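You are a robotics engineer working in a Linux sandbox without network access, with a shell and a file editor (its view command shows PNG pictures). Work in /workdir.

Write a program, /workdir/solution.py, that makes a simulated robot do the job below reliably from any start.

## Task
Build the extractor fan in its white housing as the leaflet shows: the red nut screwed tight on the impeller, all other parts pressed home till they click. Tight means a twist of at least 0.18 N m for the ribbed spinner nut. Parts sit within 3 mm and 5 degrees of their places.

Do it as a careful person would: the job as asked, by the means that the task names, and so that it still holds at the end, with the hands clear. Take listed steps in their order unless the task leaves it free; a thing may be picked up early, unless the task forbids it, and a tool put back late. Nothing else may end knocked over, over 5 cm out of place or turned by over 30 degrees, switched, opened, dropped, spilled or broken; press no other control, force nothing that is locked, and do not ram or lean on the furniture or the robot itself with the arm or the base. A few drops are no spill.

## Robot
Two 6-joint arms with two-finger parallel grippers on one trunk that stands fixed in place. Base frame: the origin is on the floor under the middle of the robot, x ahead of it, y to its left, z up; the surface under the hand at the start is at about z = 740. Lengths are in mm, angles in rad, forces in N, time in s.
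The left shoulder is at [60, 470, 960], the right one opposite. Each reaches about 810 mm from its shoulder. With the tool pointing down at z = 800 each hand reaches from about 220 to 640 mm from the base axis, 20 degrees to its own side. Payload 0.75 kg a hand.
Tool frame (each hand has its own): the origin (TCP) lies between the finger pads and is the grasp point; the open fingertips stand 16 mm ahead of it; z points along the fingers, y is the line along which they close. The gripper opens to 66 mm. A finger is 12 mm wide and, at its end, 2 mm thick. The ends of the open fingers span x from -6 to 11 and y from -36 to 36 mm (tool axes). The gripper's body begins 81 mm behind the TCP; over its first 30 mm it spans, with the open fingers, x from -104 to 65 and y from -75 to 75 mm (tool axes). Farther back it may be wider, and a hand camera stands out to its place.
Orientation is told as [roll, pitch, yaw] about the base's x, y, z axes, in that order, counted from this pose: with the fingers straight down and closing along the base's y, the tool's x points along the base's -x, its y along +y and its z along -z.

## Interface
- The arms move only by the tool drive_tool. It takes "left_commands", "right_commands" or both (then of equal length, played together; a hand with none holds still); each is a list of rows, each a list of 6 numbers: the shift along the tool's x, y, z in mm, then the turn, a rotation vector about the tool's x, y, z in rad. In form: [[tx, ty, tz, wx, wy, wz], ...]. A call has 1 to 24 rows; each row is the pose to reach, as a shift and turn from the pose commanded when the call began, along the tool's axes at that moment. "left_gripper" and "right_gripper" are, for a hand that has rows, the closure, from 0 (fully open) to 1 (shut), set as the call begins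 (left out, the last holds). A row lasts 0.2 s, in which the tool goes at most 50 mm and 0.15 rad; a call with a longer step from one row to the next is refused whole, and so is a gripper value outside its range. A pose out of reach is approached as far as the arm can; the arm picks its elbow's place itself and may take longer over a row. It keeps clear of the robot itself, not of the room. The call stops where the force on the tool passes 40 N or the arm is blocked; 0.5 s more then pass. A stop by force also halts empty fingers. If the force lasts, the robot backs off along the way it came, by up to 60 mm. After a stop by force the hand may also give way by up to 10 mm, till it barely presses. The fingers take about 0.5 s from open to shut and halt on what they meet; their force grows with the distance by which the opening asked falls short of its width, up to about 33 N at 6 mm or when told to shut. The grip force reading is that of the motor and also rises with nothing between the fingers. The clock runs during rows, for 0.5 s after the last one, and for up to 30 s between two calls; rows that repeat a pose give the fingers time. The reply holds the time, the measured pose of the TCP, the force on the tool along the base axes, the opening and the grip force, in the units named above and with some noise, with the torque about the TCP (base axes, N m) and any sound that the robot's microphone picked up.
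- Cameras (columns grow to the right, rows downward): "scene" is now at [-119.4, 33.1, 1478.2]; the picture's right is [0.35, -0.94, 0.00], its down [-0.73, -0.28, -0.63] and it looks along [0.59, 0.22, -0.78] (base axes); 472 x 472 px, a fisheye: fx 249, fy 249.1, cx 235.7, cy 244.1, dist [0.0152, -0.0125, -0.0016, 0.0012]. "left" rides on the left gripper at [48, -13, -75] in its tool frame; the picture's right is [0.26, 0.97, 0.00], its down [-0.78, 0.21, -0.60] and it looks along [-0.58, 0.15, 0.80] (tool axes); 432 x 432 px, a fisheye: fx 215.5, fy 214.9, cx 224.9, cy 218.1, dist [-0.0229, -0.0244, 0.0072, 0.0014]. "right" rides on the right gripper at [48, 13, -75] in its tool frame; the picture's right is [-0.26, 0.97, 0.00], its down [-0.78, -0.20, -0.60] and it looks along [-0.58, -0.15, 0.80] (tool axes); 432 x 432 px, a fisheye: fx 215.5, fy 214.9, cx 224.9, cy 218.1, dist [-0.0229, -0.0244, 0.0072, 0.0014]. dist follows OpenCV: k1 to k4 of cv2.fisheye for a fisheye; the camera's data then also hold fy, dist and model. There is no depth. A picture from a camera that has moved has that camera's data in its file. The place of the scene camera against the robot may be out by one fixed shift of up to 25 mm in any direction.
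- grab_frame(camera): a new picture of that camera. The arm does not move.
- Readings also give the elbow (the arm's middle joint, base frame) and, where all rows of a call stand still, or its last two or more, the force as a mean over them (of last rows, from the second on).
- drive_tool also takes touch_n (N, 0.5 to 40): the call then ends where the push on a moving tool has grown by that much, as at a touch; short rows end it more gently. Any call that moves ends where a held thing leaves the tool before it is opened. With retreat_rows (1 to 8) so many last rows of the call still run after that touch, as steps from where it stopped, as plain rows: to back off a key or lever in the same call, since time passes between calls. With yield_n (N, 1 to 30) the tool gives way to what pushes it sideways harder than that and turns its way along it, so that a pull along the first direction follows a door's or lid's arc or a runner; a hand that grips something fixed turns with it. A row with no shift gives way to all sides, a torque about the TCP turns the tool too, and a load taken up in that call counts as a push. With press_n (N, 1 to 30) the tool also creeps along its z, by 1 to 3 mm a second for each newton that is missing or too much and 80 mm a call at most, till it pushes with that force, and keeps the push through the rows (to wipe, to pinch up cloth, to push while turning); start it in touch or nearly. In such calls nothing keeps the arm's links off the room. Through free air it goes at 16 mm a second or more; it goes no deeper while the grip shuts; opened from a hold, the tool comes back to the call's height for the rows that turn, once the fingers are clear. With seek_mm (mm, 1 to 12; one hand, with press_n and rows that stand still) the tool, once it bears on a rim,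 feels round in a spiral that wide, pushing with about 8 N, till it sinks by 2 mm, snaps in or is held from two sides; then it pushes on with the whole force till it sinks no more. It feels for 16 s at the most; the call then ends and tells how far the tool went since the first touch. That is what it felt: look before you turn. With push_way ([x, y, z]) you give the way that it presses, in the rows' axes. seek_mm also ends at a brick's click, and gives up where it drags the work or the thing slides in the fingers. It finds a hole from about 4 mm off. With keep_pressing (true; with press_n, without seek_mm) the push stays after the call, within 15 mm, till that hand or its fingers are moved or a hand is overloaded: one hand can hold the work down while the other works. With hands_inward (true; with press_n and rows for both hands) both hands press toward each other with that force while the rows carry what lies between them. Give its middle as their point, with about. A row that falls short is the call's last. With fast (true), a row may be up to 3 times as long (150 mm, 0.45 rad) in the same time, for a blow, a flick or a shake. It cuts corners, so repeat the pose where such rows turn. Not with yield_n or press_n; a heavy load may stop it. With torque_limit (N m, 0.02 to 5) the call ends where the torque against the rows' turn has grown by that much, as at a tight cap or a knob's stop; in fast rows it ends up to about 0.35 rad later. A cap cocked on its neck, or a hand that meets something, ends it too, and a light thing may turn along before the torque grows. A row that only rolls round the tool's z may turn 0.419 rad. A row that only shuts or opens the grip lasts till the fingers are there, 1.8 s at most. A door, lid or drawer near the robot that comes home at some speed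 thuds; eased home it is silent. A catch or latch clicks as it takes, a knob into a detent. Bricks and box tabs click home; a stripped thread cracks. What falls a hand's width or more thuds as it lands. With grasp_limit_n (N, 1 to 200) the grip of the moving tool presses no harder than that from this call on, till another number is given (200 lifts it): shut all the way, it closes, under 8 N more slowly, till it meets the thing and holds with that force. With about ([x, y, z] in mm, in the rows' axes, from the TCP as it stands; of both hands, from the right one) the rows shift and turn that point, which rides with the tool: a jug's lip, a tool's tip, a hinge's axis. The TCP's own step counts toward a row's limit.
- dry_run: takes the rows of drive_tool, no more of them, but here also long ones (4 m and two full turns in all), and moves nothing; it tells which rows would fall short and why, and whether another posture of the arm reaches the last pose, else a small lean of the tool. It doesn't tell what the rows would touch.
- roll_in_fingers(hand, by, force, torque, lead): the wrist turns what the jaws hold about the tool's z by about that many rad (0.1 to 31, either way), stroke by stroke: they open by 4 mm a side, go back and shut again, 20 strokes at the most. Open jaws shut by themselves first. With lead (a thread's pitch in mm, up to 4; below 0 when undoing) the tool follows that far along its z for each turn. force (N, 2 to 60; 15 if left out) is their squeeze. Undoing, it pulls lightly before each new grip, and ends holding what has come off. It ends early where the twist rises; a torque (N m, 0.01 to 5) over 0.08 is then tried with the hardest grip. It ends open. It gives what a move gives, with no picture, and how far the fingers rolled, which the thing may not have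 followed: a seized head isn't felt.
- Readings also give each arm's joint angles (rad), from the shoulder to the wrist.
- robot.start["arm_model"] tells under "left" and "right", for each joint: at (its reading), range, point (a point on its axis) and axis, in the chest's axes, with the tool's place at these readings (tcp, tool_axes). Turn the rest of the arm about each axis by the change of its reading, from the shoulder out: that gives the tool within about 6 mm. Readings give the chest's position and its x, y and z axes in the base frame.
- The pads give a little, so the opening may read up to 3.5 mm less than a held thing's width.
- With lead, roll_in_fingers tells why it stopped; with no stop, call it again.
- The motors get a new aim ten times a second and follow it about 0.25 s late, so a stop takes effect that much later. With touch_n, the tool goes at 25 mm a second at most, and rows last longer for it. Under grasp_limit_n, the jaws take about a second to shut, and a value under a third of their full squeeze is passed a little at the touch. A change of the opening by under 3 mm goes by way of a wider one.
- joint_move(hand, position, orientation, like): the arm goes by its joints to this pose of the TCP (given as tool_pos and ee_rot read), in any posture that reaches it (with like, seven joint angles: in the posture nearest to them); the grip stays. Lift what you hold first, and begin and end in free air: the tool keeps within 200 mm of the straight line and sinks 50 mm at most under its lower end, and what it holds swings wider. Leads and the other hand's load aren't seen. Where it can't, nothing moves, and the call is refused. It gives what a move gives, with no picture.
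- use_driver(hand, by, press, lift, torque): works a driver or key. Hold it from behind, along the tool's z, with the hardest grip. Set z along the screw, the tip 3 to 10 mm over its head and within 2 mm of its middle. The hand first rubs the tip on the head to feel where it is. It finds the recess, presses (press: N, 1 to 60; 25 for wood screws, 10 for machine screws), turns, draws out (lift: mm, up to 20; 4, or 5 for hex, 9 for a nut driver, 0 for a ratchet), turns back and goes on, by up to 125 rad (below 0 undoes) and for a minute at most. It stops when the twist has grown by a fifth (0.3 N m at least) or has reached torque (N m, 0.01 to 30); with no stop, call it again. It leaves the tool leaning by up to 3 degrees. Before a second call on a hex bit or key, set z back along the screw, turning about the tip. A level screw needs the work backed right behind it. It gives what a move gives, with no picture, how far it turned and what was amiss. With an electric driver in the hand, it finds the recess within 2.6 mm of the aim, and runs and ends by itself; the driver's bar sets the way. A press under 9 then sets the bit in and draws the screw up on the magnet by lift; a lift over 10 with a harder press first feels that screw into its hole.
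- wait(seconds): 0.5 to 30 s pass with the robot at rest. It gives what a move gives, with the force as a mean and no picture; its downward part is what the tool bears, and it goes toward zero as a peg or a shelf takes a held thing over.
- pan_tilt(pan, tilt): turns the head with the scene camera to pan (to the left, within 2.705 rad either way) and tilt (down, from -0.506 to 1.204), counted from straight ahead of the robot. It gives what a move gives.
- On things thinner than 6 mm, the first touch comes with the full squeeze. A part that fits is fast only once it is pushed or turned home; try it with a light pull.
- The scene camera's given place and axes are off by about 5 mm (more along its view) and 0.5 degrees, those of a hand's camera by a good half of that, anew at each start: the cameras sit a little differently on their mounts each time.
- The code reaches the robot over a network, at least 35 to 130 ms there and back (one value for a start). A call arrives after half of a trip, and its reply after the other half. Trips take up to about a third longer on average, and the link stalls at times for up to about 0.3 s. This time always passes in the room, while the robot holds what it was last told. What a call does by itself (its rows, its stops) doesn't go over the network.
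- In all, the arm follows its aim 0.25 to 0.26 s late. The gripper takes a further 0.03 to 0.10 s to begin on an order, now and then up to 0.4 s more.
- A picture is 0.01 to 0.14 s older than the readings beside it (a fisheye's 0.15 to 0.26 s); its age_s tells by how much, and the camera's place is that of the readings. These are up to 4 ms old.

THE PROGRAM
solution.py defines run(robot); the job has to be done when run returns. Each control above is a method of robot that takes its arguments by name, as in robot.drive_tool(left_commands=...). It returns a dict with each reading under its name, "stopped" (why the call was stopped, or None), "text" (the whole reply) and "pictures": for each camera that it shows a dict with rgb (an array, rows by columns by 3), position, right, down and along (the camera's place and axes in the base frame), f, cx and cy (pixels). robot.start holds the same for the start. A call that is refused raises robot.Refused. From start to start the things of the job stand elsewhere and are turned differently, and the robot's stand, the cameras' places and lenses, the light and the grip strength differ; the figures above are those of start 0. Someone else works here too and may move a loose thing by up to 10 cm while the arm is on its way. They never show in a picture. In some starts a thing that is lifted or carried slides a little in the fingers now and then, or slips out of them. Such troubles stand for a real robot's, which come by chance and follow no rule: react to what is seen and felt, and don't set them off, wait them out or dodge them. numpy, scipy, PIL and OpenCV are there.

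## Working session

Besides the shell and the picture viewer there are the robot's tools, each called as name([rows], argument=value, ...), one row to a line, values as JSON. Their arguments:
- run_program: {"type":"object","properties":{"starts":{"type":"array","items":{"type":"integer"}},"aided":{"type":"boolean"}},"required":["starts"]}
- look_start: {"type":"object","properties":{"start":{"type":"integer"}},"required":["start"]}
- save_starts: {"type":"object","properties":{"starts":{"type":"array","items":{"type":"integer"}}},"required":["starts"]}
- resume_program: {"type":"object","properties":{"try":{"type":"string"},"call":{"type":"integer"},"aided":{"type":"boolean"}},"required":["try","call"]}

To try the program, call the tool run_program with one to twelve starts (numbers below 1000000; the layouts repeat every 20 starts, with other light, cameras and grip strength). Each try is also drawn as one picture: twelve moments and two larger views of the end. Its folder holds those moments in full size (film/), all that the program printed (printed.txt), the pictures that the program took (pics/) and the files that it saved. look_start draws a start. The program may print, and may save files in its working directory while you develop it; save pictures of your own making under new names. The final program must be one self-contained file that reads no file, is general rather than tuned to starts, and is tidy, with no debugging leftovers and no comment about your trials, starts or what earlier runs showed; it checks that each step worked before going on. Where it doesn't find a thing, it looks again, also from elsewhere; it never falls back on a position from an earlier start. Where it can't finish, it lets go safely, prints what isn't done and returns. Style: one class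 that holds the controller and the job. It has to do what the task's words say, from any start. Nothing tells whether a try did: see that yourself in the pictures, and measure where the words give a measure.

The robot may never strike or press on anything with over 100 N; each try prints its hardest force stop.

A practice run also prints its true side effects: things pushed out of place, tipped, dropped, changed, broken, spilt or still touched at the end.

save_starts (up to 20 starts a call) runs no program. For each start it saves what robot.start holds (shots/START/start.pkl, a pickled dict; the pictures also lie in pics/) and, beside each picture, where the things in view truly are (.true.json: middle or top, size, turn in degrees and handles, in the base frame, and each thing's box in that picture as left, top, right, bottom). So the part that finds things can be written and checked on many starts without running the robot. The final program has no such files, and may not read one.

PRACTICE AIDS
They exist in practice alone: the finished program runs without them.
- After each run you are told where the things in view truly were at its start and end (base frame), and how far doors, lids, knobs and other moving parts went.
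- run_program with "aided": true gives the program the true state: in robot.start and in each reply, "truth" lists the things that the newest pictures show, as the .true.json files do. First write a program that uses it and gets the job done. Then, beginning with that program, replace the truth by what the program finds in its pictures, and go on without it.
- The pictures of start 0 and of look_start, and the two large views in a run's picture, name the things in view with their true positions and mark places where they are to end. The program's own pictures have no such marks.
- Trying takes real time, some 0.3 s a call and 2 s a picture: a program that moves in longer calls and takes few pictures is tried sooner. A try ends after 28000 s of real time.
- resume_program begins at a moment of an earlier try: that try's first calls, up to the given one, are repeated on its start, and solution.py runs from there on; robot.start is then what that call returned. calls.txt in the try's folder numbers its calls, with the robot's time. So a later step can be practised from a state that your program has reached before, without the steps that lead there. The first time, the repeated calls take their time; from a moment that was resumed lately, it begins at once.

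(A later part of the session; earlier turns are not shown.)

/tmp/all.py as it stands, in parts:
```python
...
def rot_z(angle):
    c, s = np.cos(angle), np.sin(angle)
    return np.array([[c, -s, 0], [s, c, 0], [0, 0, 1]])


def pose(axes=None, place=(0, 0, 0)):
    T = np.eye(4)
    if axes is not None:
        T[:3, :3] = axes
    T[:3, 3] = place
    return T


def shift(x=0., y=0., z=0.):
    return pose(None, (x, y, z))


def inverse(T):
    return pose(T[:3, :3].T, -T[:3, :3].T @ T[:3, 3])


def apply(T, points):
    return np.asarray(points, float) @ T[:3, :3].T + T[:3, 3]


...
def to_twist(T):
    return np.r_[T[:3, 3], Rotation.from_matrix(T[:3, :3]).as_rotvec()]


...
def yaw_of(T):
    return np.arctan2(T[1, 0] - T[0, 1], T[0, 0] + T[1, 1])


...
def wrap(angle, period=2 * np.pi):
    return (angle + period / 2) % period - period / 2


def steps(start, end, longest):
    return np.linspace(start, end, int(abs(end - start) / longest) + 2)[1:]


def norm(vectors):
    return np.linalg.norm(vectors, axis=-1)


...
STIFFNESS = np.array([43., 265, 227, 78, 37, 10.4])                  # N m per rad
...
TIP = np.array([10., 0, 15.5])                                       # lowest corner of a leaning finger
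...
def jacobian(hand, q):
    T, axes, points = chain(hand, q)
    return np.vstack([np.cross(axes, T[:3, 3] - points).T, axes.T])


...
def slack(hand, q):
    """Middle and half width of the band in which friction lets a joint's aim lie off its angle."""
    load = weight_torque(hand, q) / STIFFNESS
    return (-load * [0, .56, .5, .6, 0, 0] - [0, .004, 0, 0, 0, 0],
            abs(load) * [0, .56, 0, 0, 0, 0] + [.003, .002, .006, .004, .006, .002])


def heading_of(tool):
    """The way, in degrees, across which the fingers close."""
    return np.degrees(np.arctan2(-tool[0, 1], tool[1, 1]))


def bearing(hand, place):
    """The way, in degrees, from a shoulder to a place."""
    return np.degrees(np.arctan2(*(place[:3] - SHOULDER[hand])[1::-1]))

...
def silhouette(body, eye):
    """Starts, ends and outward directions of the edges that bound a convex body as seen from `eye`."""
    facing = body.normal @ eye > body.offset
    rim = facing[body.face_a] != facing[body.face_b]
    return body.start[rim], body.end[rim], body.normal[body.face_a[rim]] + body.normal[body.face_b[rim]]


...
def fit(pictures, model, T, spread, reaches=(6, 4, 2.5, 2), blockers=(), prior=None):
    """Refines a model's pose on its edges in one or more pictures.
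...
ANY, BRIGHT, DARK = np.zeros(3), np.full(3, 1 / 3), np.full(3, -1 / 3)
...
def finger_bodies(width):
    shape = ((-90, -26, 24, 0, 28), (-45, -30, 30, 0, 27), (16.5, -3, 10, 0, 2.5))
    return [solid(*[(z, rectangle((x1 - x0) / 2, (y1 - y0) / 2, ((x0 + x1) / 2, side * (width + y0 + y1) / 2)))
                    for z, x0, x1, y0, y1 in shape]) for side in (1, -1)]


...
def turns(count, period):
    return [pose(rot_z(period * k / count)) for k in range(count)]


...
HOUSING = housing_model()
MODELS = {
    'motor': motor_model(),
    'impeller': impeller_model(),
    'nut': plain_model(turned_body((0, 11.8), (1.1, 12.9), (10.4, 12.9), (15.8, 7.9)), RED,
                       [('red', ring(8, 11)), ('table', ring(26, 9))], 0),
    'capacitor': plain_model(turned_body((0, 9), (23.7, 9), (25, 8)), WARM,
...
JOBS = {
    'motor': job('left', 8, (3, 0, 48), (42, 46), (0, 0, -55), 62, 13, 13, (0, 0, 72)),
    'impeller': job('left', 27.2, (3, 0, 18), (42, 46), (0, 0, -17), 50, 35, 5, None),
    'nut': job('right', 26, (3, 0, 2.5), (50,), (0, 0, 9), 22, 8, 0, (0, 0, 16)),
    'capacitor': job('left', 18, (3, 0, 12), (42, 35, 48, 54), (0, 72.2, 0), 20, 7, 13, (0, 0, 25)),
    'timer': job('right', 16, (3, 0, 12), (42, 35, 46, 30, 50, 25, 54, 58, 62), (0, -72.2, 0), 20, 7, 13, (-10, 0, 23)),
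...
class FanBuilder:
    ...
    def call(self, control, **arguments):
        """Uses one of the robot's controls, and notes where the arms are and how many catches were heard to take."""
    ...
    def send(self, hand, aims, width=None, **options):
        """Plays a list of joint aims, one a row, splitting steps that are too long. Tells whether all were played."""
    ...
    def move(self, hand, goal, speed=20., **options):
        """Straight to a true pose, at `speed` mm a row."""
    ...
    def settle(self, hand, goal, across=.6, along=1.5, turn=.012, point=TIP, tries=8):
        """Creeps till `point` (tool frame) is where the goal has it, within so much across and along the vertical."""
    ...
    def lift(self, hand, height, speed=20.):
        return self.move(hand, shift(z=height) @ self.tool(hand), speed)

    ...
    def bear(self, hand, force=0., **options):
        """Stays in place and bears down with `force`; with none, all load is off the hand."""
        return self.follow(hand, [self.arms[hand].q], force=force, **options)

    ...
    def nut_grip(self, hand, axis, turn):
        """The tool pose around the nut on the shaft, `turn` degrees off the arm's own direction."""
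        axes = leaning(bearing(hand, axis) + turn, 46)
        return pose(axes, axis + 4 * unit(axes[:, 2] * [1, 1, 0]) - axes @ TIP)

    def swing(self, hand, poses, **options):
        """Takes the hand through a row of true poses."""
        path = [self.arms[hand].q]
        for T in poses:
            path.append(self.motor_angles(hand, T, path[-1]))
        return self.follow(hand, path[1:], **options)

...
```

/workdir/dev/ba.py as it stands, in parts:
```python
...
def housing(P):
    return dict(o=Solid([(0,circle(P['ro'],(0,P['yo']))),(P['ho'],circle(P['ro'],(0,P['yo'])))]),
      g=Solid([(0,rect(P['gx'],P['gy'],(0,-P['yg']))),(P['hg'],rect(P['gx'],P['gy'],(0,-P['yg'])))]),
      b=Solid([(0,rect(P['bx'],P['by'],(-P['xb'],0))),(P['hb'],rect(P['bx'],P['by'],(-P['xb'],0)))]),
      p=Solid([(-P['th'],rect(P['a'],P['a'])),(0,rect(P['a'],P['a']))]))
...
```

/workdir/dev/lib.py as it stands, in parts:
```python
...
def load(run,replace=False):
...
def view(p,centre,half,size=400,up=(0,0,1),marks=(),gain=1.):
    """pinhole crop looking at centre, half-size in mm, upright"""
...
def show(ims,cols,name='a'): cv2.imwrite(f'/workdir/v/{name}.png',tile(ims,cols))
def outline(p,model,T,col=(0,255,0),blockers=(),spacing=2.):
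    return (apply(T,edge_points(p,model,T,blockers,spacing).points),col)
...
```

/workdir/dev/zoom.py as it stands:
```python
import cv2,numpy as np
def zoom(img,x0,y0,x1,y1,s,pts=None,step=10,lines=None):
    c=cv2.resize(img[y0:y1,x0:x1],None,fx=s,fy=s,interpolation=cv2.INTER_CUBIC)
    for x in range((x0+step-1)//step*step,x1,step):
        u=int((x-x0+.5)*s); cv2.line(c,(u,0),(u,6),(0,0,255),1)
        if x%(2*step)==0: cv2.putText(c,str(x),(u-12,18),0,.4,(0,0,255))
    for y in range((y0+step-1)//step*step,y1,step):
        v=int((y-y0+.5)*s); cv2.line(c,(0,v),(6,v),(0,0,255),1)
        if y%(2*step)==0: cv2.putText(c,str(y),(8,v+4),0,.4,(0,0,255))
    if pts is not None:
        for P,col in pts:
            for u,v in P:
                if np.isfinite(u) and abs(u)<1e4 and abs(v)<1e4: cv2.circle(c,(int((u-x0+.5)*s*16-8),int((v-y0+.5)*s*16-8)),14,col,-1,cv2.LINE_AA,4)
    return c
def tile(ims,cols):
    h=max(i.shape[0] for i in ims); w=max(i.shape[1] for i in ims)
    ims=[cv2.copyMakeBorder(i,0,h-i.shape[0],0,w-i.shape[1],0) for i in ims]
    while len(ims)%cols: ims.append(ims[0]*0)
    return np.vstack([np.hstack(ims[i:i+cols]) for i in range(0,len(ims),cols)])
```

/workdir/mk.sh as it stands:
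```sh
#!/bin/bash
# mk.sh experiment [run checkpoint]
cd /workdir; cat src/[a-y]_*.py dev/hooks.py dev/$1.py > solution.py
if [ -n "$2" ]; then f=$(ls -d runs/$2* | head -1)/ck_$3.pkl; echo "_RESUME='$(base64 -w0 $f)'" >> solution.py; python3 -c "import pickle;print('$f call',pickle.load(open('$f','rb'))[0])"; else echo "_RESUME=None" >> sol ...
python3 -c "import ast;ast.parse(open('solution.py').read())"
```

```bash
cd /workdir/dev && cat > t30.py <<'EOF'
from lib import *
ims=[]
for r in ('028_start0','037_start12','037_start14','038_start14'):
    P,d=load(r); b=d['b']; k=0
    for p in P:
        if p.hand!='right' or 'nut' not in p.places or p.places['nut'][2,3]<800 or p.held['right'][0]: continue
        tool=p.tools['right']; ax=apply(b.housing,[0,0,9])
        if norm(apply(tool,TIP)-ax)>18: continue
        k+=1
        if k>4: break
        p.pose=tool@b.arms['right'].mount
        f=fit([p],HOUSING,b.housing,np.array([6,6,6,.03,.03,.03]),(12,8,5,3,2,1.5),[(MODELS['nut'].hull,p.places['nut'],3.)])
        g=fit([p],MODELS['nut'],f.pose@inverse(b.housing)@p.places['nut'],np.array([3,3,3,.02,.02,0]),(8,5,3,2,1.5))
        hd=heading_of(tool); Rz=rot_z(np.radians(hd))
        print(r,p.index,'turn %.0f'%(hd-bearing('right',ax)),'q',p.q[3:].round(2),'share %.2f'%f.share,'axis seen-FK (fwd,left,up)',(Rz.T@(apply(f.pose,[0,0,17])-apply(b.housing,[0,0,17]))).round(1),'rot',np.degrees(Rz.T@to_twist(f.pose@inverse(b.housing))[3:]).round(1),'nut in tool y %.1f'%(inverse(tool)@g.pose)[1,3],'by FK %.1f'%apply(inverse(tool),ax)[1])
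        if k in(1,2): ims.append(view(p,apply(g.pose,[0,0,6]),30,300,marks=[outline(p,MODELS['nut'],g.pose)]+[outline(p,Record(edges=lambda eye:[(*silhouette(x,eye),ANY)],bodies=[]),tool,(255,0,255)) for x in finger_bodies(34)]))
show(ims,4)
EOF
python3 t30.py
```

```text
028_start0 48 turn -32 q [-0.86  0.67  1.26] share 0.76 axis seen-FK (fwd,left,up) [-1.8  0.2  0.7] rot [-0.1 -0.2 -0.1] nut in tool y 0.9 by FK 0.7
028_start0 50 turn -33 q [-0.84  0.68  1.25] share 0.81 axis seen-FK (fwd,left,up) [-1.7  0.3  0.8] rot [-0.2 -0.1 -0.2] nut in tool y 0.2 by FK -0.2
028_start0 52 turn -33 q [-0.83  0.68  1.25] share 0.81 axis seen-FK (fwd,left,up) [-2.   0.2  0.9] rot [-0.1 -0.2 -0.1] nut in tool y 0.7 by FK 0.5
028_start0 54 turn -32 q [-0.79  0.66  1.22] share 0.81 axis seen-FK (fwd,left,up) [-1.6  0.1  0.8] rot [-0.1 -0.3 -0. ] nut in tool y -0.1 by FK -0.4
037_start12 51 turn 12 q [ 0.82  0.23 -0.97] share 0.58 axis seen-FK (fwd,left,up) [-1.3  1.4  0.7] rot [ 0.4 -0.5 -0.4] nut in tool y -1.7 by FK -2.5
037_start12 53 turn -32 q [-0.86  0.67  1.22] share 0.64 axis seen-FK (fwd,left,up) [-1.9  0.9  0.9] rot [ 0.3 -0.   0.3] nut in tool y 3.6 by FK 3.1
037_start12 55 turn -16 q [-0.52  0.43  0.76] share 0.54 axis seen-FK (fwd,left,up) [-1.9  1.1  0.8] rot [0.3 1.  0.2] nut in tool y 1.1 by FK -0.1
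037_start12 57 turn -32 q [-0.9   0.66  1.26] share 0.64 axis seen-FK (fwd,left,up) [-2.   0.9  0.8] rot [ 0.3 -0.   0.1] nut in tool y 2.8 by FK 2.2
037_start14 44 turn 12 q [ 0.78  0.32 -0.87] share 0.69 axis seen-FK (fwd,left,up) [-1.3 -0.  -0.1] rot [ 0.2  0.2 -0.6] nut in tool y 0.8 by FK 1.2
037_start14 46 turn -31 q [-0.8   0.74  1.19] share 0.73 axis seen-FK (fwd,left,up) [-1.6  0.3  0.8] rot [-0.   0.   0.2] nut in tool y 5.2 by FK 4.6
037_start14 48 turn -32 q [-0.76  0.75  1.18] share 0.70 axis seen-FK (fwd,left,up) [-1.6 -0.1  0.9] rot [-0.   0.1  0. ] nut in tool y 5.1 by FK 5.6
037_start14 50 turn -32 q [-0.76  0.74  1.18] share 0.72 axis seen-FK (fwd,left,up) [-1.6  0.3  1. ] rot [-0.1 -0.1  0.2] nut in tool y 4.9 by FK 5.4
038_start14 1 turn 12 q [ 0.78  0.32 -0.87] share 0.70 axis seen-FK (fwd,left,up) [-1.1  0.3  0. ] rot [ 0.3  0.2 -0.6] nut in tool y 1.0 by FK 0.9
038_start14 3 turn -30 q [-0.69  0.77  1.07] share 0.83 axis seen-FK (fwd,left,up) [-1.5  0.2  1. ] rot [-0.1 -0.3  0.1] nut in tool y 3.1 by FK 3.1
```

View /workdir/v/a.png

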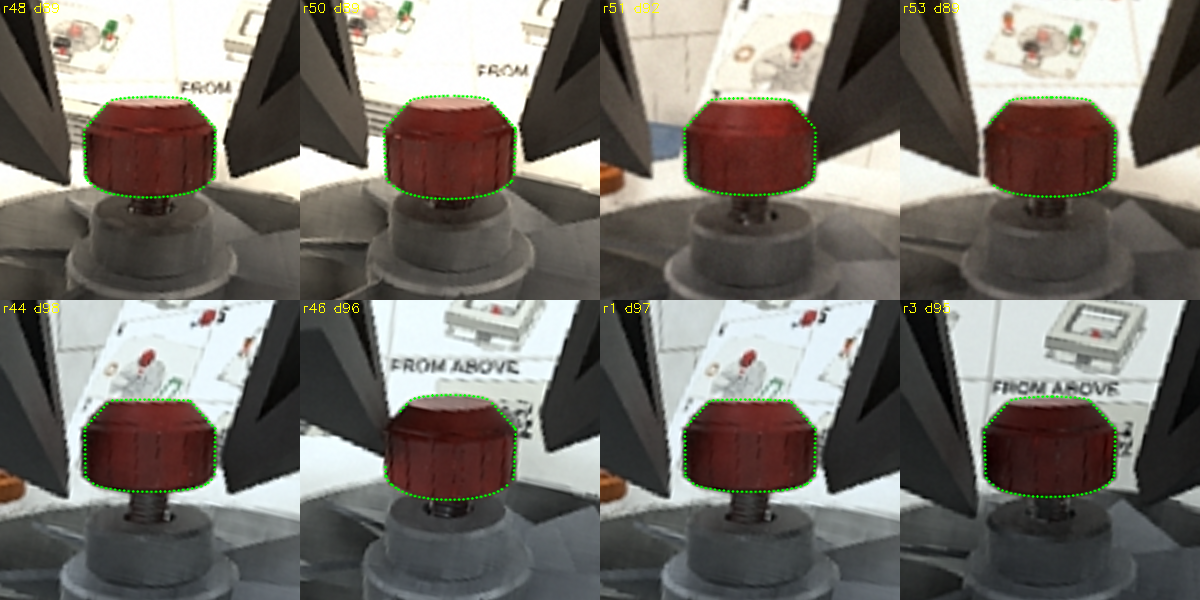

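```bash
cd /workdir/dev && cat > e16.py <<'EOF'
def experiment(b):
    h='right'; arm=b.arms[h]; axis=apply(b.housing@shift(*JOBS['nut'].seat),[0,0,9.5])
    def rep(tag,goal,ax):
        Rz=rot_z(np.radians(bearing(h,ax))); t=b.tool(h)
        b.note(tag,'err(out,left,up)',(Rz.T@(apply(t,TIP)-apply(goal,TIP))).round(1),'rot',np.degrees(Rz.T@to_twist(t@inverse(goal))[3:]).round(1),'aim-q',((arm.aim-arm.q)*1e3).round().astype(int),'w',arm.width,b.catches)
    b.lift(h,25); up=axis+[0,0,25]
    for force,cuts in ((None,(-30,)),(0.,(0,-30)),(0.,(15,0,-15,-30)),(2.,(-30,))):
        now=heading_of(b.tool(h))-bearing(h,up)
        b.swing(h,[b.nut_grip(h,up,t) for t in steps(now,30,6)]); rep('back',b.nut_grip(h,up,30),up)
        b.bear(h,0.); rep('bear',b.nut_grip(h,up,30),up); at=30
        for c in cuts:
            b.swing(h,[b.nut_grip(h,up,t) for t in steps(at,c,5)],force=force); rep('to %s %d'%(force,c),b.nut_grip(h,up,c),up); at=c
    b.swing(h,[b.nut_grip(h,up,t) for t in steps(-30,-15,6)])
    goal=b.nut_grip(h,axis,-15); b.move(h,goal,8); b.settle(h,goal,1.,1.,.03)
    b.bear(h,1.,width=0,grasp_limit_n=7.5); rep('grip',goal,axis); b.bear(h,2.,width=0,grasp_limit_n=15); goal=b.tool(h); q=arm.q.copy()
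    Rz=rot_z(np.radians(bearing(h,axis)))
    def push(F): b.send(h,[q+slack(h,q)[0]+arm.trim[0]+1e-3*(Rz@F)@jacobian(h,q)[:3]/STIFFNESS]*3)
    for name,way,sizes in (('left',[0,1,0],(.3,.6,1,1.5,2.2,3)),('right',[0,-1,0],(.3,.6,1,1.5,2.2,3)),('out',[1,0,0],(3,6,9,13,18)),('in',[-1,0,0],(3,6,9,13,18)),('up',[0,0,1],(3,6,9,12,16))):
        for f in sizes:
            push(np.array(way)*f); rep('%s %.1f'%(name,f),goal,axis)
            if b.catches<1: break
        push(np.zeros(3))
        for f in (3,6,10,15):
            if b.catches<1: push(np.array([0,0,-f])); rep('down %d'%f,goal,axis)
        push(np.zeros(3))
EOF
cd ..; ./mk.sh e16 037_start14 nutin
```

```text
runs/037_start14/ck_nutin.pkl call 217
```

resume_program(try="037_start14", call=217)

```text
start 14: the program ran to its end; ended at 351 s after 62 calls; force stops 0; side effects: wf nut is still touched; picture: runs/039_start14/film.png
truly, at the start (base frame, mm): fan impeller middle [662.0, 171.0, 753.0], turned -69.0 degrees; fan motor middle [475.0, 190.0, 776.0], turned -115.0 degrees; ribbed spinner nut middle [461.0, -402.0, 748.0], turned -112.0 degrees; capacitor middle [539.0, -419.0, 752.0], turned -112.0 degrees; timer module middle [744.0, -390.0, 752.0], turned -56.0 degrees; switch module middle [655.0, -404.0, 752.0], turned -104.0 degrees; fan cover middle [513.0, -213.0, 761.0], turned -109.0 degrees; grille slat middle [547.0, 389.0, 760.0], turned -87.0 degrees; grille slat middle [575.0, 390.0, 760.0], turned -87.0 degrees; grille slat middle [603.0, 392.0, 760.0], turned -87.0 degrees; grille slat middle [631.0, 393.0, 760.0], turned -87.0 degrees; grille slat middle [659.0, 394.0, 760.0], turned -87.0 degrees
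truly, at the end (base frame, mm): fan impeller middle [580.0, 1.0, 802.0], turned -85.0 degrees; fan motor middle [580.0, 0.0, 787.0], turned -101.0 degrees; ribbed spinner nut middle [582.0, 2.0, 834.0], turned -85.0 degrees; timer module middle [744.0, -390.0, 752.0], turned -56.0 degrees; fan cover middle [513.0, -213.0, 761.0], turned -109.0 degrees; grille slat middle [547.0, 389.0, 760.0], turned -87.0 degrees; grille slat middle [575.0, 390.0, 760.0], turned -87.0 degrees; grille slat middle [603.0, 392.0, 760.0], turned -87.0 degrees; grille slat middle [631.0, 393.0, 760.0], turned -87.0 degrees; grille slat middle [659.0, 394.0, 760.0], turned -87.0 degrees; leaflet middle [849.0, 119.0, 873.0], turned -93.0 degrees; slat stand middle [603.0, 392.0, 748.0], turned -87.0 degrees
```

```bash
cd /workdir; grep -v -E "picture|align|truth" runs/039*/log.txt | cut -d' ' -f2- | tr -s ' ' | sed 's/\[ /[/g; s/err(out,left,up)//' | cut -c1-150
```

```text
c219 back  [-0.8 0. -1.7] rot [-0. 0.2 0.1] aim-q [-3 -3 -22 2 4 2] w 33.60 1
c220 bear  [-1.3 -0.6 -1.9] rot [-0.1 0.3 0.1] aim-q [1 -31 -7 5 -5 0] w 33.60 1
c221 to None -30  [-0.4 -0.8 -1.4] rot [0.2 0.1 0. ] aim-q [5 -2 -22 -8 7 4] w 33.60 1
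c222 back  [-0.8 -0.4 -1.8] rot [-0.2 0.2 0.1] aim-q [-3 -3 -22 6 4 1] w 33.60 1
c223 bear  [-0.7 0.1 -2. ] rot [-0.2 0.1 0.3] aim-q [0 -31 -9 -2 -1 8] w 33.60 1
c224 to 0.0 0  [0.3 0.5 0.7] rot [0.1 0.1 0.1] aim-q [3 -57 6 -4 -11 5] w 33.60 1
c225 to 0.0 -30  [-0.5 -1. -1.7] rot [0. 0.2 -0.3] aim-q [4 -6 -18 -4 1 0] w 33.60 1
c226 back  [0. -0.3 -1.8] rot [0.1 0.3 -0.1] aim-q [-2 -9 -11 8 -2 -9] w 33.60 1
c227 bear  [-0.4 -0.3 -1.8] rot [0.1 0.5 -0.2] aim-q [0 -29 -11 6 -1 -2] w 33.60 1
c228 to 0.0 15  [0.8 -0.2 0.6] rot [-0.2 -0.1 0.3] aim-q [4 -60 8 0 -10 8] w 33.60 1
c229 to 0.0 0  [-0.5 0.2 0.1] rot [-0.2 0.2 0.3] aim-q [3 -56 2 -5 -11 11] w 33.60 1
c230 to 0.0 -15  [0.3 -0.6 0.6] rot [-0.1 -0.2 -0.3] aim-q [2 -4 -17 10 2 -12] w 33.60 1
c231 to 0.0 -30  [0.1 -1. -1.3] rot [-0.1 -0. 0. ] aim-q [4 -5 -21 -1 7 0] w 33.60 1
c232 back  [-0.7 -0.1 -0.5] rot [-0.1 0. -0. ] aim-q [-3 0 -26 3 7 2] w 33.60 1
c233 bear  [-0.5 0.2 0. ] rot [-0. -0.1 0. ] aim-q [0 -30 -9 0 0 3] w 33.60 1
c234 to 2.0 -30  [-1.3 -0.4 -6.7] rot [-0.1 0.9 -0.2] aim-q [3 -12 -4 -8 -4 10] w 33.60 1
c238 settled right 2 [-0.72 -0.59 -0.01 -0.11 0.25 -0.03]
c239 grip  [1.1 -0.4 0.3] rot [-0.2 -0.1 -0. ] aim-q [0 -29 -3 0 -3 2] w 24.60 1
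c241 left 0.3  [-0. 0.2 0. ] rot [0. 0.1 0.2] aim-q [6 -30 -9 -6 -1 7] w 24.40 1
c242 left 0.6  [0.2 0.3 1.1] rot [-0.4 -0. 0.3] aim-q [9 -29 -9 6 -3 2] w 23.80 1
c243 left 1.0  [0.3 0.4 1.3] rot [-0.4 -0. 0.2] aim-q [15 -30 -7 8 -6 -1] w 23.80 1
c244 left 1.5  [0.5 0.4 1.4] rot [-0.5 -0.1 0.3] aim-q [23 -30 -9 10 -4 -1] w 23.80 1
c245 left 2.2  [0.5 0.4 1.6] rot [-0.6 -0.1 0.2] aim-q [34 -30 -8 14 -9 -3] w 23.80 1
 c246 !! heard: pop
c246 left 3.0  [0.7 5.6 1.5] rot [-0.6 0. 1. ] aim-q [41 -31 -5 2 -10 15] w 23.80 0
c248 down 3  [-0.2 0.6 0.9] rot [-0. 0.2 0.1] aim-q [0 -22 0 -10 1 12] w 23.80 0
 c249 !! heard: snap
c249 down 6  [-1.1 0. 0.2] rot [0.1 0.5 -0.2] aim-q [0 -15 7 -8 4 8] w 23.20 1
c251 right 0.3  [0. 0.1 1.9] rot [-0. 0.2 -0.1] aim-q [-5 -30 -1 -9 -12 7] w 23.20 1
c252 right 0.6  [0.1 -0.1 1.9] rot [0.1 0.2 -0.1] aim-q [-9 -30 -2 -13 -9 8] w 23.20 1
c253 right 1.0  [0.6 -8.4 2.5] rot [-0.2 -0. -0.7] aim-q [-5 -30 -3 0 -5 1] w 23.20 1
c254 right 1.5  [0.4 -15.6 2.3] rot [0.1 0.1 -1.4] aim-q [-2 -31 0 -11 -7 7] w 23.20 1
c255 right 2.2  [-0. -23.1 2.6] rot [-0.2 0.1 -1.9] aim-q [-4 -30 0 -6 -7 7] w 23.20 1
c256 right 3.0  [-0. -32.7 3.2] rot [-0.3 -0. -2.8] aim-q [-4 -30 1 0 -5 -1] w 23.20 1
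c259 out 3.0  [3.8 1.2 5.3] rot [0.1 -1. 0.3] aim-q [0 -32 -3 -2 -2 -1] w 23.20 1
c260 out 6.0  [5.3 1.9 6.9] rot [0.1 -1.6 0.5] aim-q [-1 -31 -9 4 -1 -5] w 23.20 1
c261 out 9.0  [7.5 3.5 10. ] rot [0.4 -2.2 0.9] aim-q [-1 -32 -6 -9 -5 7] w 23.20 1
c262 out 13.0  [10.5 4.9 12.5] rot [0.5 -3. 1.3] aim-q [-2 -36 -7 -8 -5 7] w 23.20 1
c263 out 18.0  [13. 5.1 15.1] rot [0.4 -4. 1.8] aim-q [-2 -37 -14 -1 -4 2] w 23.20 1
c266 in 3.0  [0.5 -0.4 1.8] rot [0. -0.2 -0.1] aim-q [1 -28 -5 3 10 -5] w 23.20 1
 c267 !! heard: pop
c267 in 6.0  [-1.2 -0.2 0.6] rot [-0.1 0.3 -0.2] aim-q [1 -25 -4 3 13 -2] w 23.20 0
c269 down 3  [-0.2 -0. 1.4] rot [-0.3 -0. 0. ] aim-q [-1 -20 -5 9 6 -4] w 23.20 0
c270 down 6  [-1.1 -0.2 0.8] rot [-0.3 0.1 -0.2] aim-q [-1 -11 -3 15 13 -12] w 23.20 0
c271 down 10  [-1.7 0.3 0.8] rot [-0.1 0.4 -0.3] aim-q [-2 0 7 8 17 -5] w 23.20 0
c272 down 15  [-3.7 -0.3 -0.8] rot [-0. 1.1 -0.9] aim-q [-3 12 19 10 16 -12] w 23.20 0
c274 up 3.0  [1.6 1.1 4. ] rot [-0. -0.6 0.2] aim-q [0 -34 -15 1 -3 -3] w 23.20 0
c276 down 3  [0.1 0.8 2.7] rot [-0.1 -0.2 -0.1] aim-q [-1 -18 -5 5 6 -5] w 23.20 0
c277 down 6  [-2.5 -0.8 0.2] rot [-0.1 0.6 -0.6] aim-q [-1 -10 -2 6 2 -9] w 23.20 0
 c278 !! heard: snap
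c278 down 10  [-3.5 0.7 -0.9] rot [-0.1 1. -0.4] aim-q [-3 0 6 1 8 1] w 23.20 1
 c279 !! heard: pop
```

```bash
cd /workdir; grep -E " stroke|heard| nut n|stopped in" runs/028_start0/log.txt | tr -s ' ' | cut -d' ' -f2- | cut -c1-100 | sed -n '/c466/,$p'; echo; grep -E " stroke|heard| nut n|stopped in" runs/037_start14/log.txt | tr -s ' ' | cut -d' ' -f2- | cut -c1-100 | tail -32 | head -26; for r in 020 021 022 023; do echo == $r; grep -v -E "picture|settled|truth|align" runs/${r}_start0/log.txt | tr -s ' ' | cut -d' ' -f2- | cut -c1-120 | head -14; done
```

```text
c466 nut n16 m-78 i-97 D94 z814.0
c471 stroke 0.15 False 22.80 [ 0.26 0.7 -1.78]
c473 nut n-16 m-78 i-121 D62 z814.0
c480 stroke 0.15 False 24.00 [ 1.2 0.7 -3.06]
c482 nut n-47 m-80 i-129 D33 z814.0
c489 stroke 0.15 False 23.20 [ 2.14 1.03 -0.9 ]
c491 nut n-65 m-93 i-142 D28 z814.0
c496 !! heard: pop
c497 !! heard: snap | stopped in row 6 (right hand): the torque grew by the amount asked; the comman
File "solution.py", line 1242, in stroke

c490 !! heard: snap
c490 stroke None False 26.40 [ 4.1 -1.07 -3.29]
c500 stroke None False 26.10 [ 3.36 -1.19 -2.31]
c508 stroke None False 26.70 [ 6.07 -0.76 -2.84]
c516 stroke None False 24.90 [ 4.09 -0.39 -2.63]
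c524 stroke None False 25.20 [ 2.79 -0.69 -1.14]
c536 !! heard: pop
c536 stroke None False 21.20 [ 7.58 -3.92 9.25]
c541 !! heard: snap
c541 stroke None False 25.20 [ 4.21 -0.63 -1.71]
c551 stroke None False 27.80 [ 3.78 -1.04 -1.5 ]
c557 stroke None False 25.50 [ 4.39 -0.93 -1.54]
c566 !! stopped in row 5 (right hand): the torque grew by the amount asked; the commanded pose is no
c566 stroke 0.15 True 24.10 [ 2.72 1.26 -1.03]
c568 nut n145 m147 i109 D-2 z814.0
c577 !! stopped in row 6 (right hand): the torque grew by the amount asked; the commanded pose is no
c577 stroke 0.15 True 0.00 [-0.86 10.01 12.97]
c579 nut n145 m147 i109 D-2 z814.0
c586 !! stopped in row 2 (right hand): the held thing left the tool; the commanded pose is now the m
c587 !! stopped in row 1 (right hand): the held thing left the tool; the commanded pose is now the m
c588 !! stopped in row 7 (right hand): the torque grew by the amount asked; the commanded pose is no
c588 stroke 0.35 True 0.00 [ 7.14 -0.47 14.22]
c590 nut n145 m147 i109 D-2 z814.0
c599 !! stopped in row 6 (right hand): the torque grew by the amount asked; the commanded pose is no
c599 stroke 0.35 True 22.90 [-0.26 0.13 1.42]
c601 nut n124 m133 i94 D-9 z814.0
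== 020
c656 !! heard: pop
c656 t 0.00 -0.49 23.20 30.40 [ 0.4 -0.68 5.57 11.43 -12.01 -3.59] [-0.8 -0.71 -0.01] [0.17, -0.34, -0.17]
c659 !! heard: snap
c659 t 2.50 2.47 23.20 29.90 [ 1.29 2.52 -4.48 -3.43 -0.75 3.52] [-0.33 -0.7 0.17] [-0.05, -0.04, 0.22]
c660 t 5.00 4.72 22.80 30.20 [ 0.67 1.49 0.02 6.31 -5.74 -0.56] [-0.62 -0.64 0.14] [-0.04, 0.0, 0.19]
c663 t 7.50 7.43 22.80 29.40 [-0.82 4.82 -5.49 11.72 -0.9 -6.34] [-1.1 -0.76 0.18] [-0.05, 0.07, 0.24]
c664 t 10.00 9.75 22.80 29.20 [ -0.23 2.51 0.45 17.46 -8.29 -10.63] [-1.18 -0.69 0.11] [0.16, -0.09, 0.15]
c667 t 12.50 11.65 22.80 29.40 [ 2.72 0.79 3.07 4.26 -16.7 9.06] [-1.37 -0.77 0.12] [0.04, -0.11, 0.16]
c668 !! heard: pop
c668 t 15.00 14.55 22.80 29.30 [ 2.66 6.06 -6.23 5.13 -11.45 3.22] [-1.79 -1.76 0.28] [0.06, -0.03, 0.18]
c669 !! heard: snap
c671 t 17.50 17.21 22.80 29.90 [ 1.82 5.79 -3.91 11.86 -14.34 -7.56] [-2.07 -1.41 0.38] [-0.06, 0.11, 0.16]
c672 t 20.00 19.51 22.80 29.80 [ 1.56 5.61 -2.03 13.89 -18.99 -6.23] [-2.5 -1.16 0.39] [-0.24, 0.03, 0.08]
c675 t 22.50 21.75 22.80 29.50 [ 3.46 1.4 4.86 2.12 -27.2 6.82] [-2.22 -0.85 -0.36] [-0.06, 0.01, 0.15]
== 021
c658 !! heard: pop
c659 !! heard: snap
c659 gripped 22.80
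c662 !! stopped in row 11 (right hand): the torque grew by the amount asked; the commanded pose is now the measured one
c662 stopped stopped in row 11 (right hand): the torque grew by the amount asked; the commanded pose is now the measured
c663 t 0.15 False 44.58 23.20 [ 45.02 41.14 -70.11 -235.75 127.03 364.36] [-1.58 0.14 0.55] [-0.14, 0.06, 0.02]
c679 gripped 22.80
c682 !! heard: pop | stopped in row 3 (right hand): the torque grew by the amount asked; the commanded pose is now the m
c682 stopped stopped in row 3 (right hand): the torque grew by the amount asked; the commanded pose is now the measured 
c683 t 0.22 False 1.43 23.20 [ 239.18 -47.06 99.01 -1570.14 -152.16 2213.54] [-0.63 0.14 0.96] [0.04, 0.18, 0.16]
c695 !! heard: snap
c696 !! heard: pop
c696 gripped 22.80
c697 !! heard: snap
== 022
c662 t (32, -50, 4, 9) 49.65 23.20 23.20 [ -0.11 3.35 0.13 -26.49 -10.12 35.21] [0.07, 0.0, 0.28] n-89 m-65 i-98 D-24 z8
c671 t (0, -30, 4, 6) 29.33 24.00 23.60 [ 0.96 2.87 -4.21 -7.94 3.71 19.34] [0.06, -0.01, 0.29] n-127 m-85 i-119 D-42 z8
c680 !! heard: snap
c681 t (0, -30, 4, 2) 29.51 24.40 23.20 [ 0.35 0.58 1.03 -5.83 -1.3 18.11] [0.09, 0.09, 0.33] n-136 m-88 i-123 D-48 z814
c691 !! stopped in row 2 (right hand): the held thing left the tool; the commanded pose is now the measured one
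c691 stopped stopped in row 2 (right hand): the held thing left the tool; the commanded pose is now the measured one
c695 t (32, -30, 4, 2) 29.67 0.00 0.00 [ -4.59 8.38 -12.29 -11.88 -3.73 9.13] [-0.03, 0.15, 0.02] n-142 m-94 i-129 D-48 
c706 t (0, -30, 4, 2) 29.94 24.40 24.40 [ -0.07 7.35 -13.96 3.5 7.67 -9.25] [0.32, 0.03, 0.29] n-142 m-94 i-129 D-48 z81
c718 t (0, -30, 10, 6) 29.49 23.20 24.40 [ -4.1 4.28 -11.02 1. -2.13 9.25] [0.19, -0.18, 0.34] n-165 m-117 i-151 D-48 z8
c726 !! heard: pop | stopped in row 6 (right hand): the force on the tool passed its limit at 40 N (the readings are fro
c726 stopped stopped in row 6 (right hand): the force on the tool passed its limit at 40 N (the readings are from after 
c728 t (32, -30, 10, 6) 17.98 23.20 23.20 [ 60.78 -8.01 27.47 -647.45 -142.22 790.26] [-0.23, 0.08, 0.16] n-168 m-120 i-
c734 !! heard: snap
c738 t (0, -30, 10, 2) 30.02 24.00 24.40 [ -1.12 7.74 -15.63 7.39 5.44 -12.41] [0.44, -0.07, 0.32] n171 m-137 i-172 D-52
== 023
c658 t (0, 0.04, 6) - 29.60 34.40 34.40 -0.38 1.21 0.27 n-89 m-65 i-99 D-24 z814.0 -> n-89 m-65 i-99 D-24 z814.0
c665 t (0, 0.08, 4) - 29.62 34.40 34.40 0.60 1.43 0.20 n-89 m-65 i-99 D-24 z814.0 -> n-89 m-65 i-99 D-24 z814.0
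c675 !! stopped in row 4 (right hand): the torque grew by the amount asked; the commanded pose is now the measured one
c675 stopped stopped in row 4 (right hand): the torque grew by the amount asked; the commanded pose is now the measured 
c677 t (1, 0.12, 6) STOP 13.57 24.00 22.80 -0.12 0.07 0.08 n-89 m-65 i-99 D-24 z814.0 -> n-91 m-65 i-99 D-26 z814.0
c687 t (1, 0.16, 6) - 29.52 24.40 22.80 -0.31 -0.17 0.25 n-91 m-65 i-99 D-26 z814.0 -> n-106 m-77 i-111 D-29 z814.0
c700 t (1, 0.2, 6) - 29.22 24.00 24.40 -1.88 -2.28 0.38 n-107 m-77 i-111 D-30 z814.0 -> n-130 m-93 i-128 D-37 z814.0
c713 t (1, 0.2, 4) - 29.68 23.60 22.80 -2.69 -2.57 0.19 n-130 m-93 i-128 D-37 z814.0 -> n-150 m-95 i-132 D-55 z814.0
c726 t (1, 0.24, 4) - 29.25 24.40 24.40 -3.50 -3.49 0.28 n-151 m-95 i-132 D-56 z814.0 -> n-173 m-110 i-147 D-63 z814.0
c738 !! stopped in row 4 (right hand): the torque grew by the amount asked; the commanded pose is now the measured one
c738 stopped stopped in row 4 (right hand): the torque grew by the amount asked; the commanded pose is now the measured 
c740 t (1, 0.24, 4) STOP 12.85 23.20 22.80 1.34 1.23 -0.10 n-173 m-110 i-147 D-63 z814.0 -> n-174 m-111 i-148 D-63 z814.
c749 t (1, 0.28, 4) - 29.33 23.60 23.20 -0.93 -1.11 0.35 n-173 m-111 i-147 D-62 z814.0 -> n170 m-127 i-164 D-63 z814.0
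c761 t (1, 0.28, 4) - 29.08 24.40 24.00 -0.40 -0.98 0.34 n170 m-127 i-164 D-63 z814.0 -> n152 m-145 i178 D-63 z814.0
```

```bash
cd /workdir/dev && cat > t31.py <<'EOF'
from lib import *
import time
ims=[]
for r in ('028_start0','037_start12','037_start14','038_start14'):
    P,d=load(r); b=d['b']; k=0; G=[rr for kk,kw,rr in d['replies'] if kk=='grab_frame']
    log=open(glob.glob(f'/workdir/runs/{r}')[0]+'/log.txt').read().split('\n'); call={int(l.split()[3]):int(l.split()[1][1:]) for l in log if ' picture ' in l}; base=217 if r.startswith('038') else 0
    out=[]
    for p in P:
        if 'nut' not in p.places or p.places['nut'][2,3]<800 or p.held['right'][0]: continue
        if norm(apply(p.tools['right'],TIP)-apply(b.housing,[0,0,9]))>18: continue
        t=[t for t in d['replies'][call[p.index]-1-base][2].get('truth') or [] if 'impeller' in t['name']]
        if not t: continue
        k+=1
        if k>12: break
        seat=b.housing@shift(0,0,-17); t0=time.time()
        hid=[(MODELS['nut'].hull,p.places['nut'],1.)]
        F=[fit([p],MODELS['impeller'],seat@s,np.array([1,1,1,.01,.01,.3]),(6,4,2,1.5),hid) for s in turns(6,2*np.pi/7)]; f=max(F,key=lambda f:f.count*f.share)
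        e=np.degrees(wrap(yaw_of(f.pose)-np.radians(t[0]['yaw']+90),2*np.pi/7))
        out.append('%s%.0f/%.2f/%d(%.2f)'%(p.hand[0],e,f.share,f.count,max([x.share for x in F if abs(wrap(yaw_of(x.pose)-yaw_of(f.pose),2*np.pi/7))>.1]+[0])))
        if k in(3,4) and r<'038': ims.append(view(p,apply(seat,[0,0,15]),55,400,marks=[outline(p,MODELS['impeller'],f.pose,blockers=hid)],gain=1.4))
    print(r,*out,'%.2fs'%(time.time()-t0))
show(ims,4)
EOF
python3 t31.py
```

```text
028_start0 l-20/0.53/107(0.37) r-20/0.45/198(0.28) l-19/0.53/111(0.39) r-19/0.51/220(0.27) l-20/0.50/102(0.33) r-19/0.50/207(0.28) l-20/0.55/109(0.31) r-20/0.50/207(0.25) l-20/0.56/112(0.33) r-20/0.47/191(0.26) l-20/0.55/108(0.35) r-20/0.48/194(0.26) 0.22s
037_start12 l-19/0.43/76(0.29) r-19/0.41/180(0.23) l-20/0.42/71(0.31) r-20/0.42/185(0.30) l-20/0.48/97(0.32) r-21/0.50/210(0.26) l-21/0.46/81(0.28) r-20/0.48/212(0.32) l-21/0.42/75(0.30) r-20/0.43/191(0.28) l-20/0.51/94(0.36) r-20/0.47/201(0.24) 0.21s
037_start14 l-20/0.53/97(0.32) r-19/0.40/170(0.31) l-20/0.55/105(0.34) r-20/0.47/193(0.33) l-20/0.56/109(0.31) r-21/0.54/218(0.31) l-20/0.53/99(0.39) r-20/0.52/215(0.28) l-20/0.54/101(0.36) r-21/0.51/207(0.27) l-21/0.49/84(0.36) r-21/0.51/208(0.29) 0.22s
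038_start14 l-20/0.55/99(0.33) r-19/0.41/174(0.29) l-21/0.48/73(0.26) r-20/0.49/202(0.26) 0.23s
```

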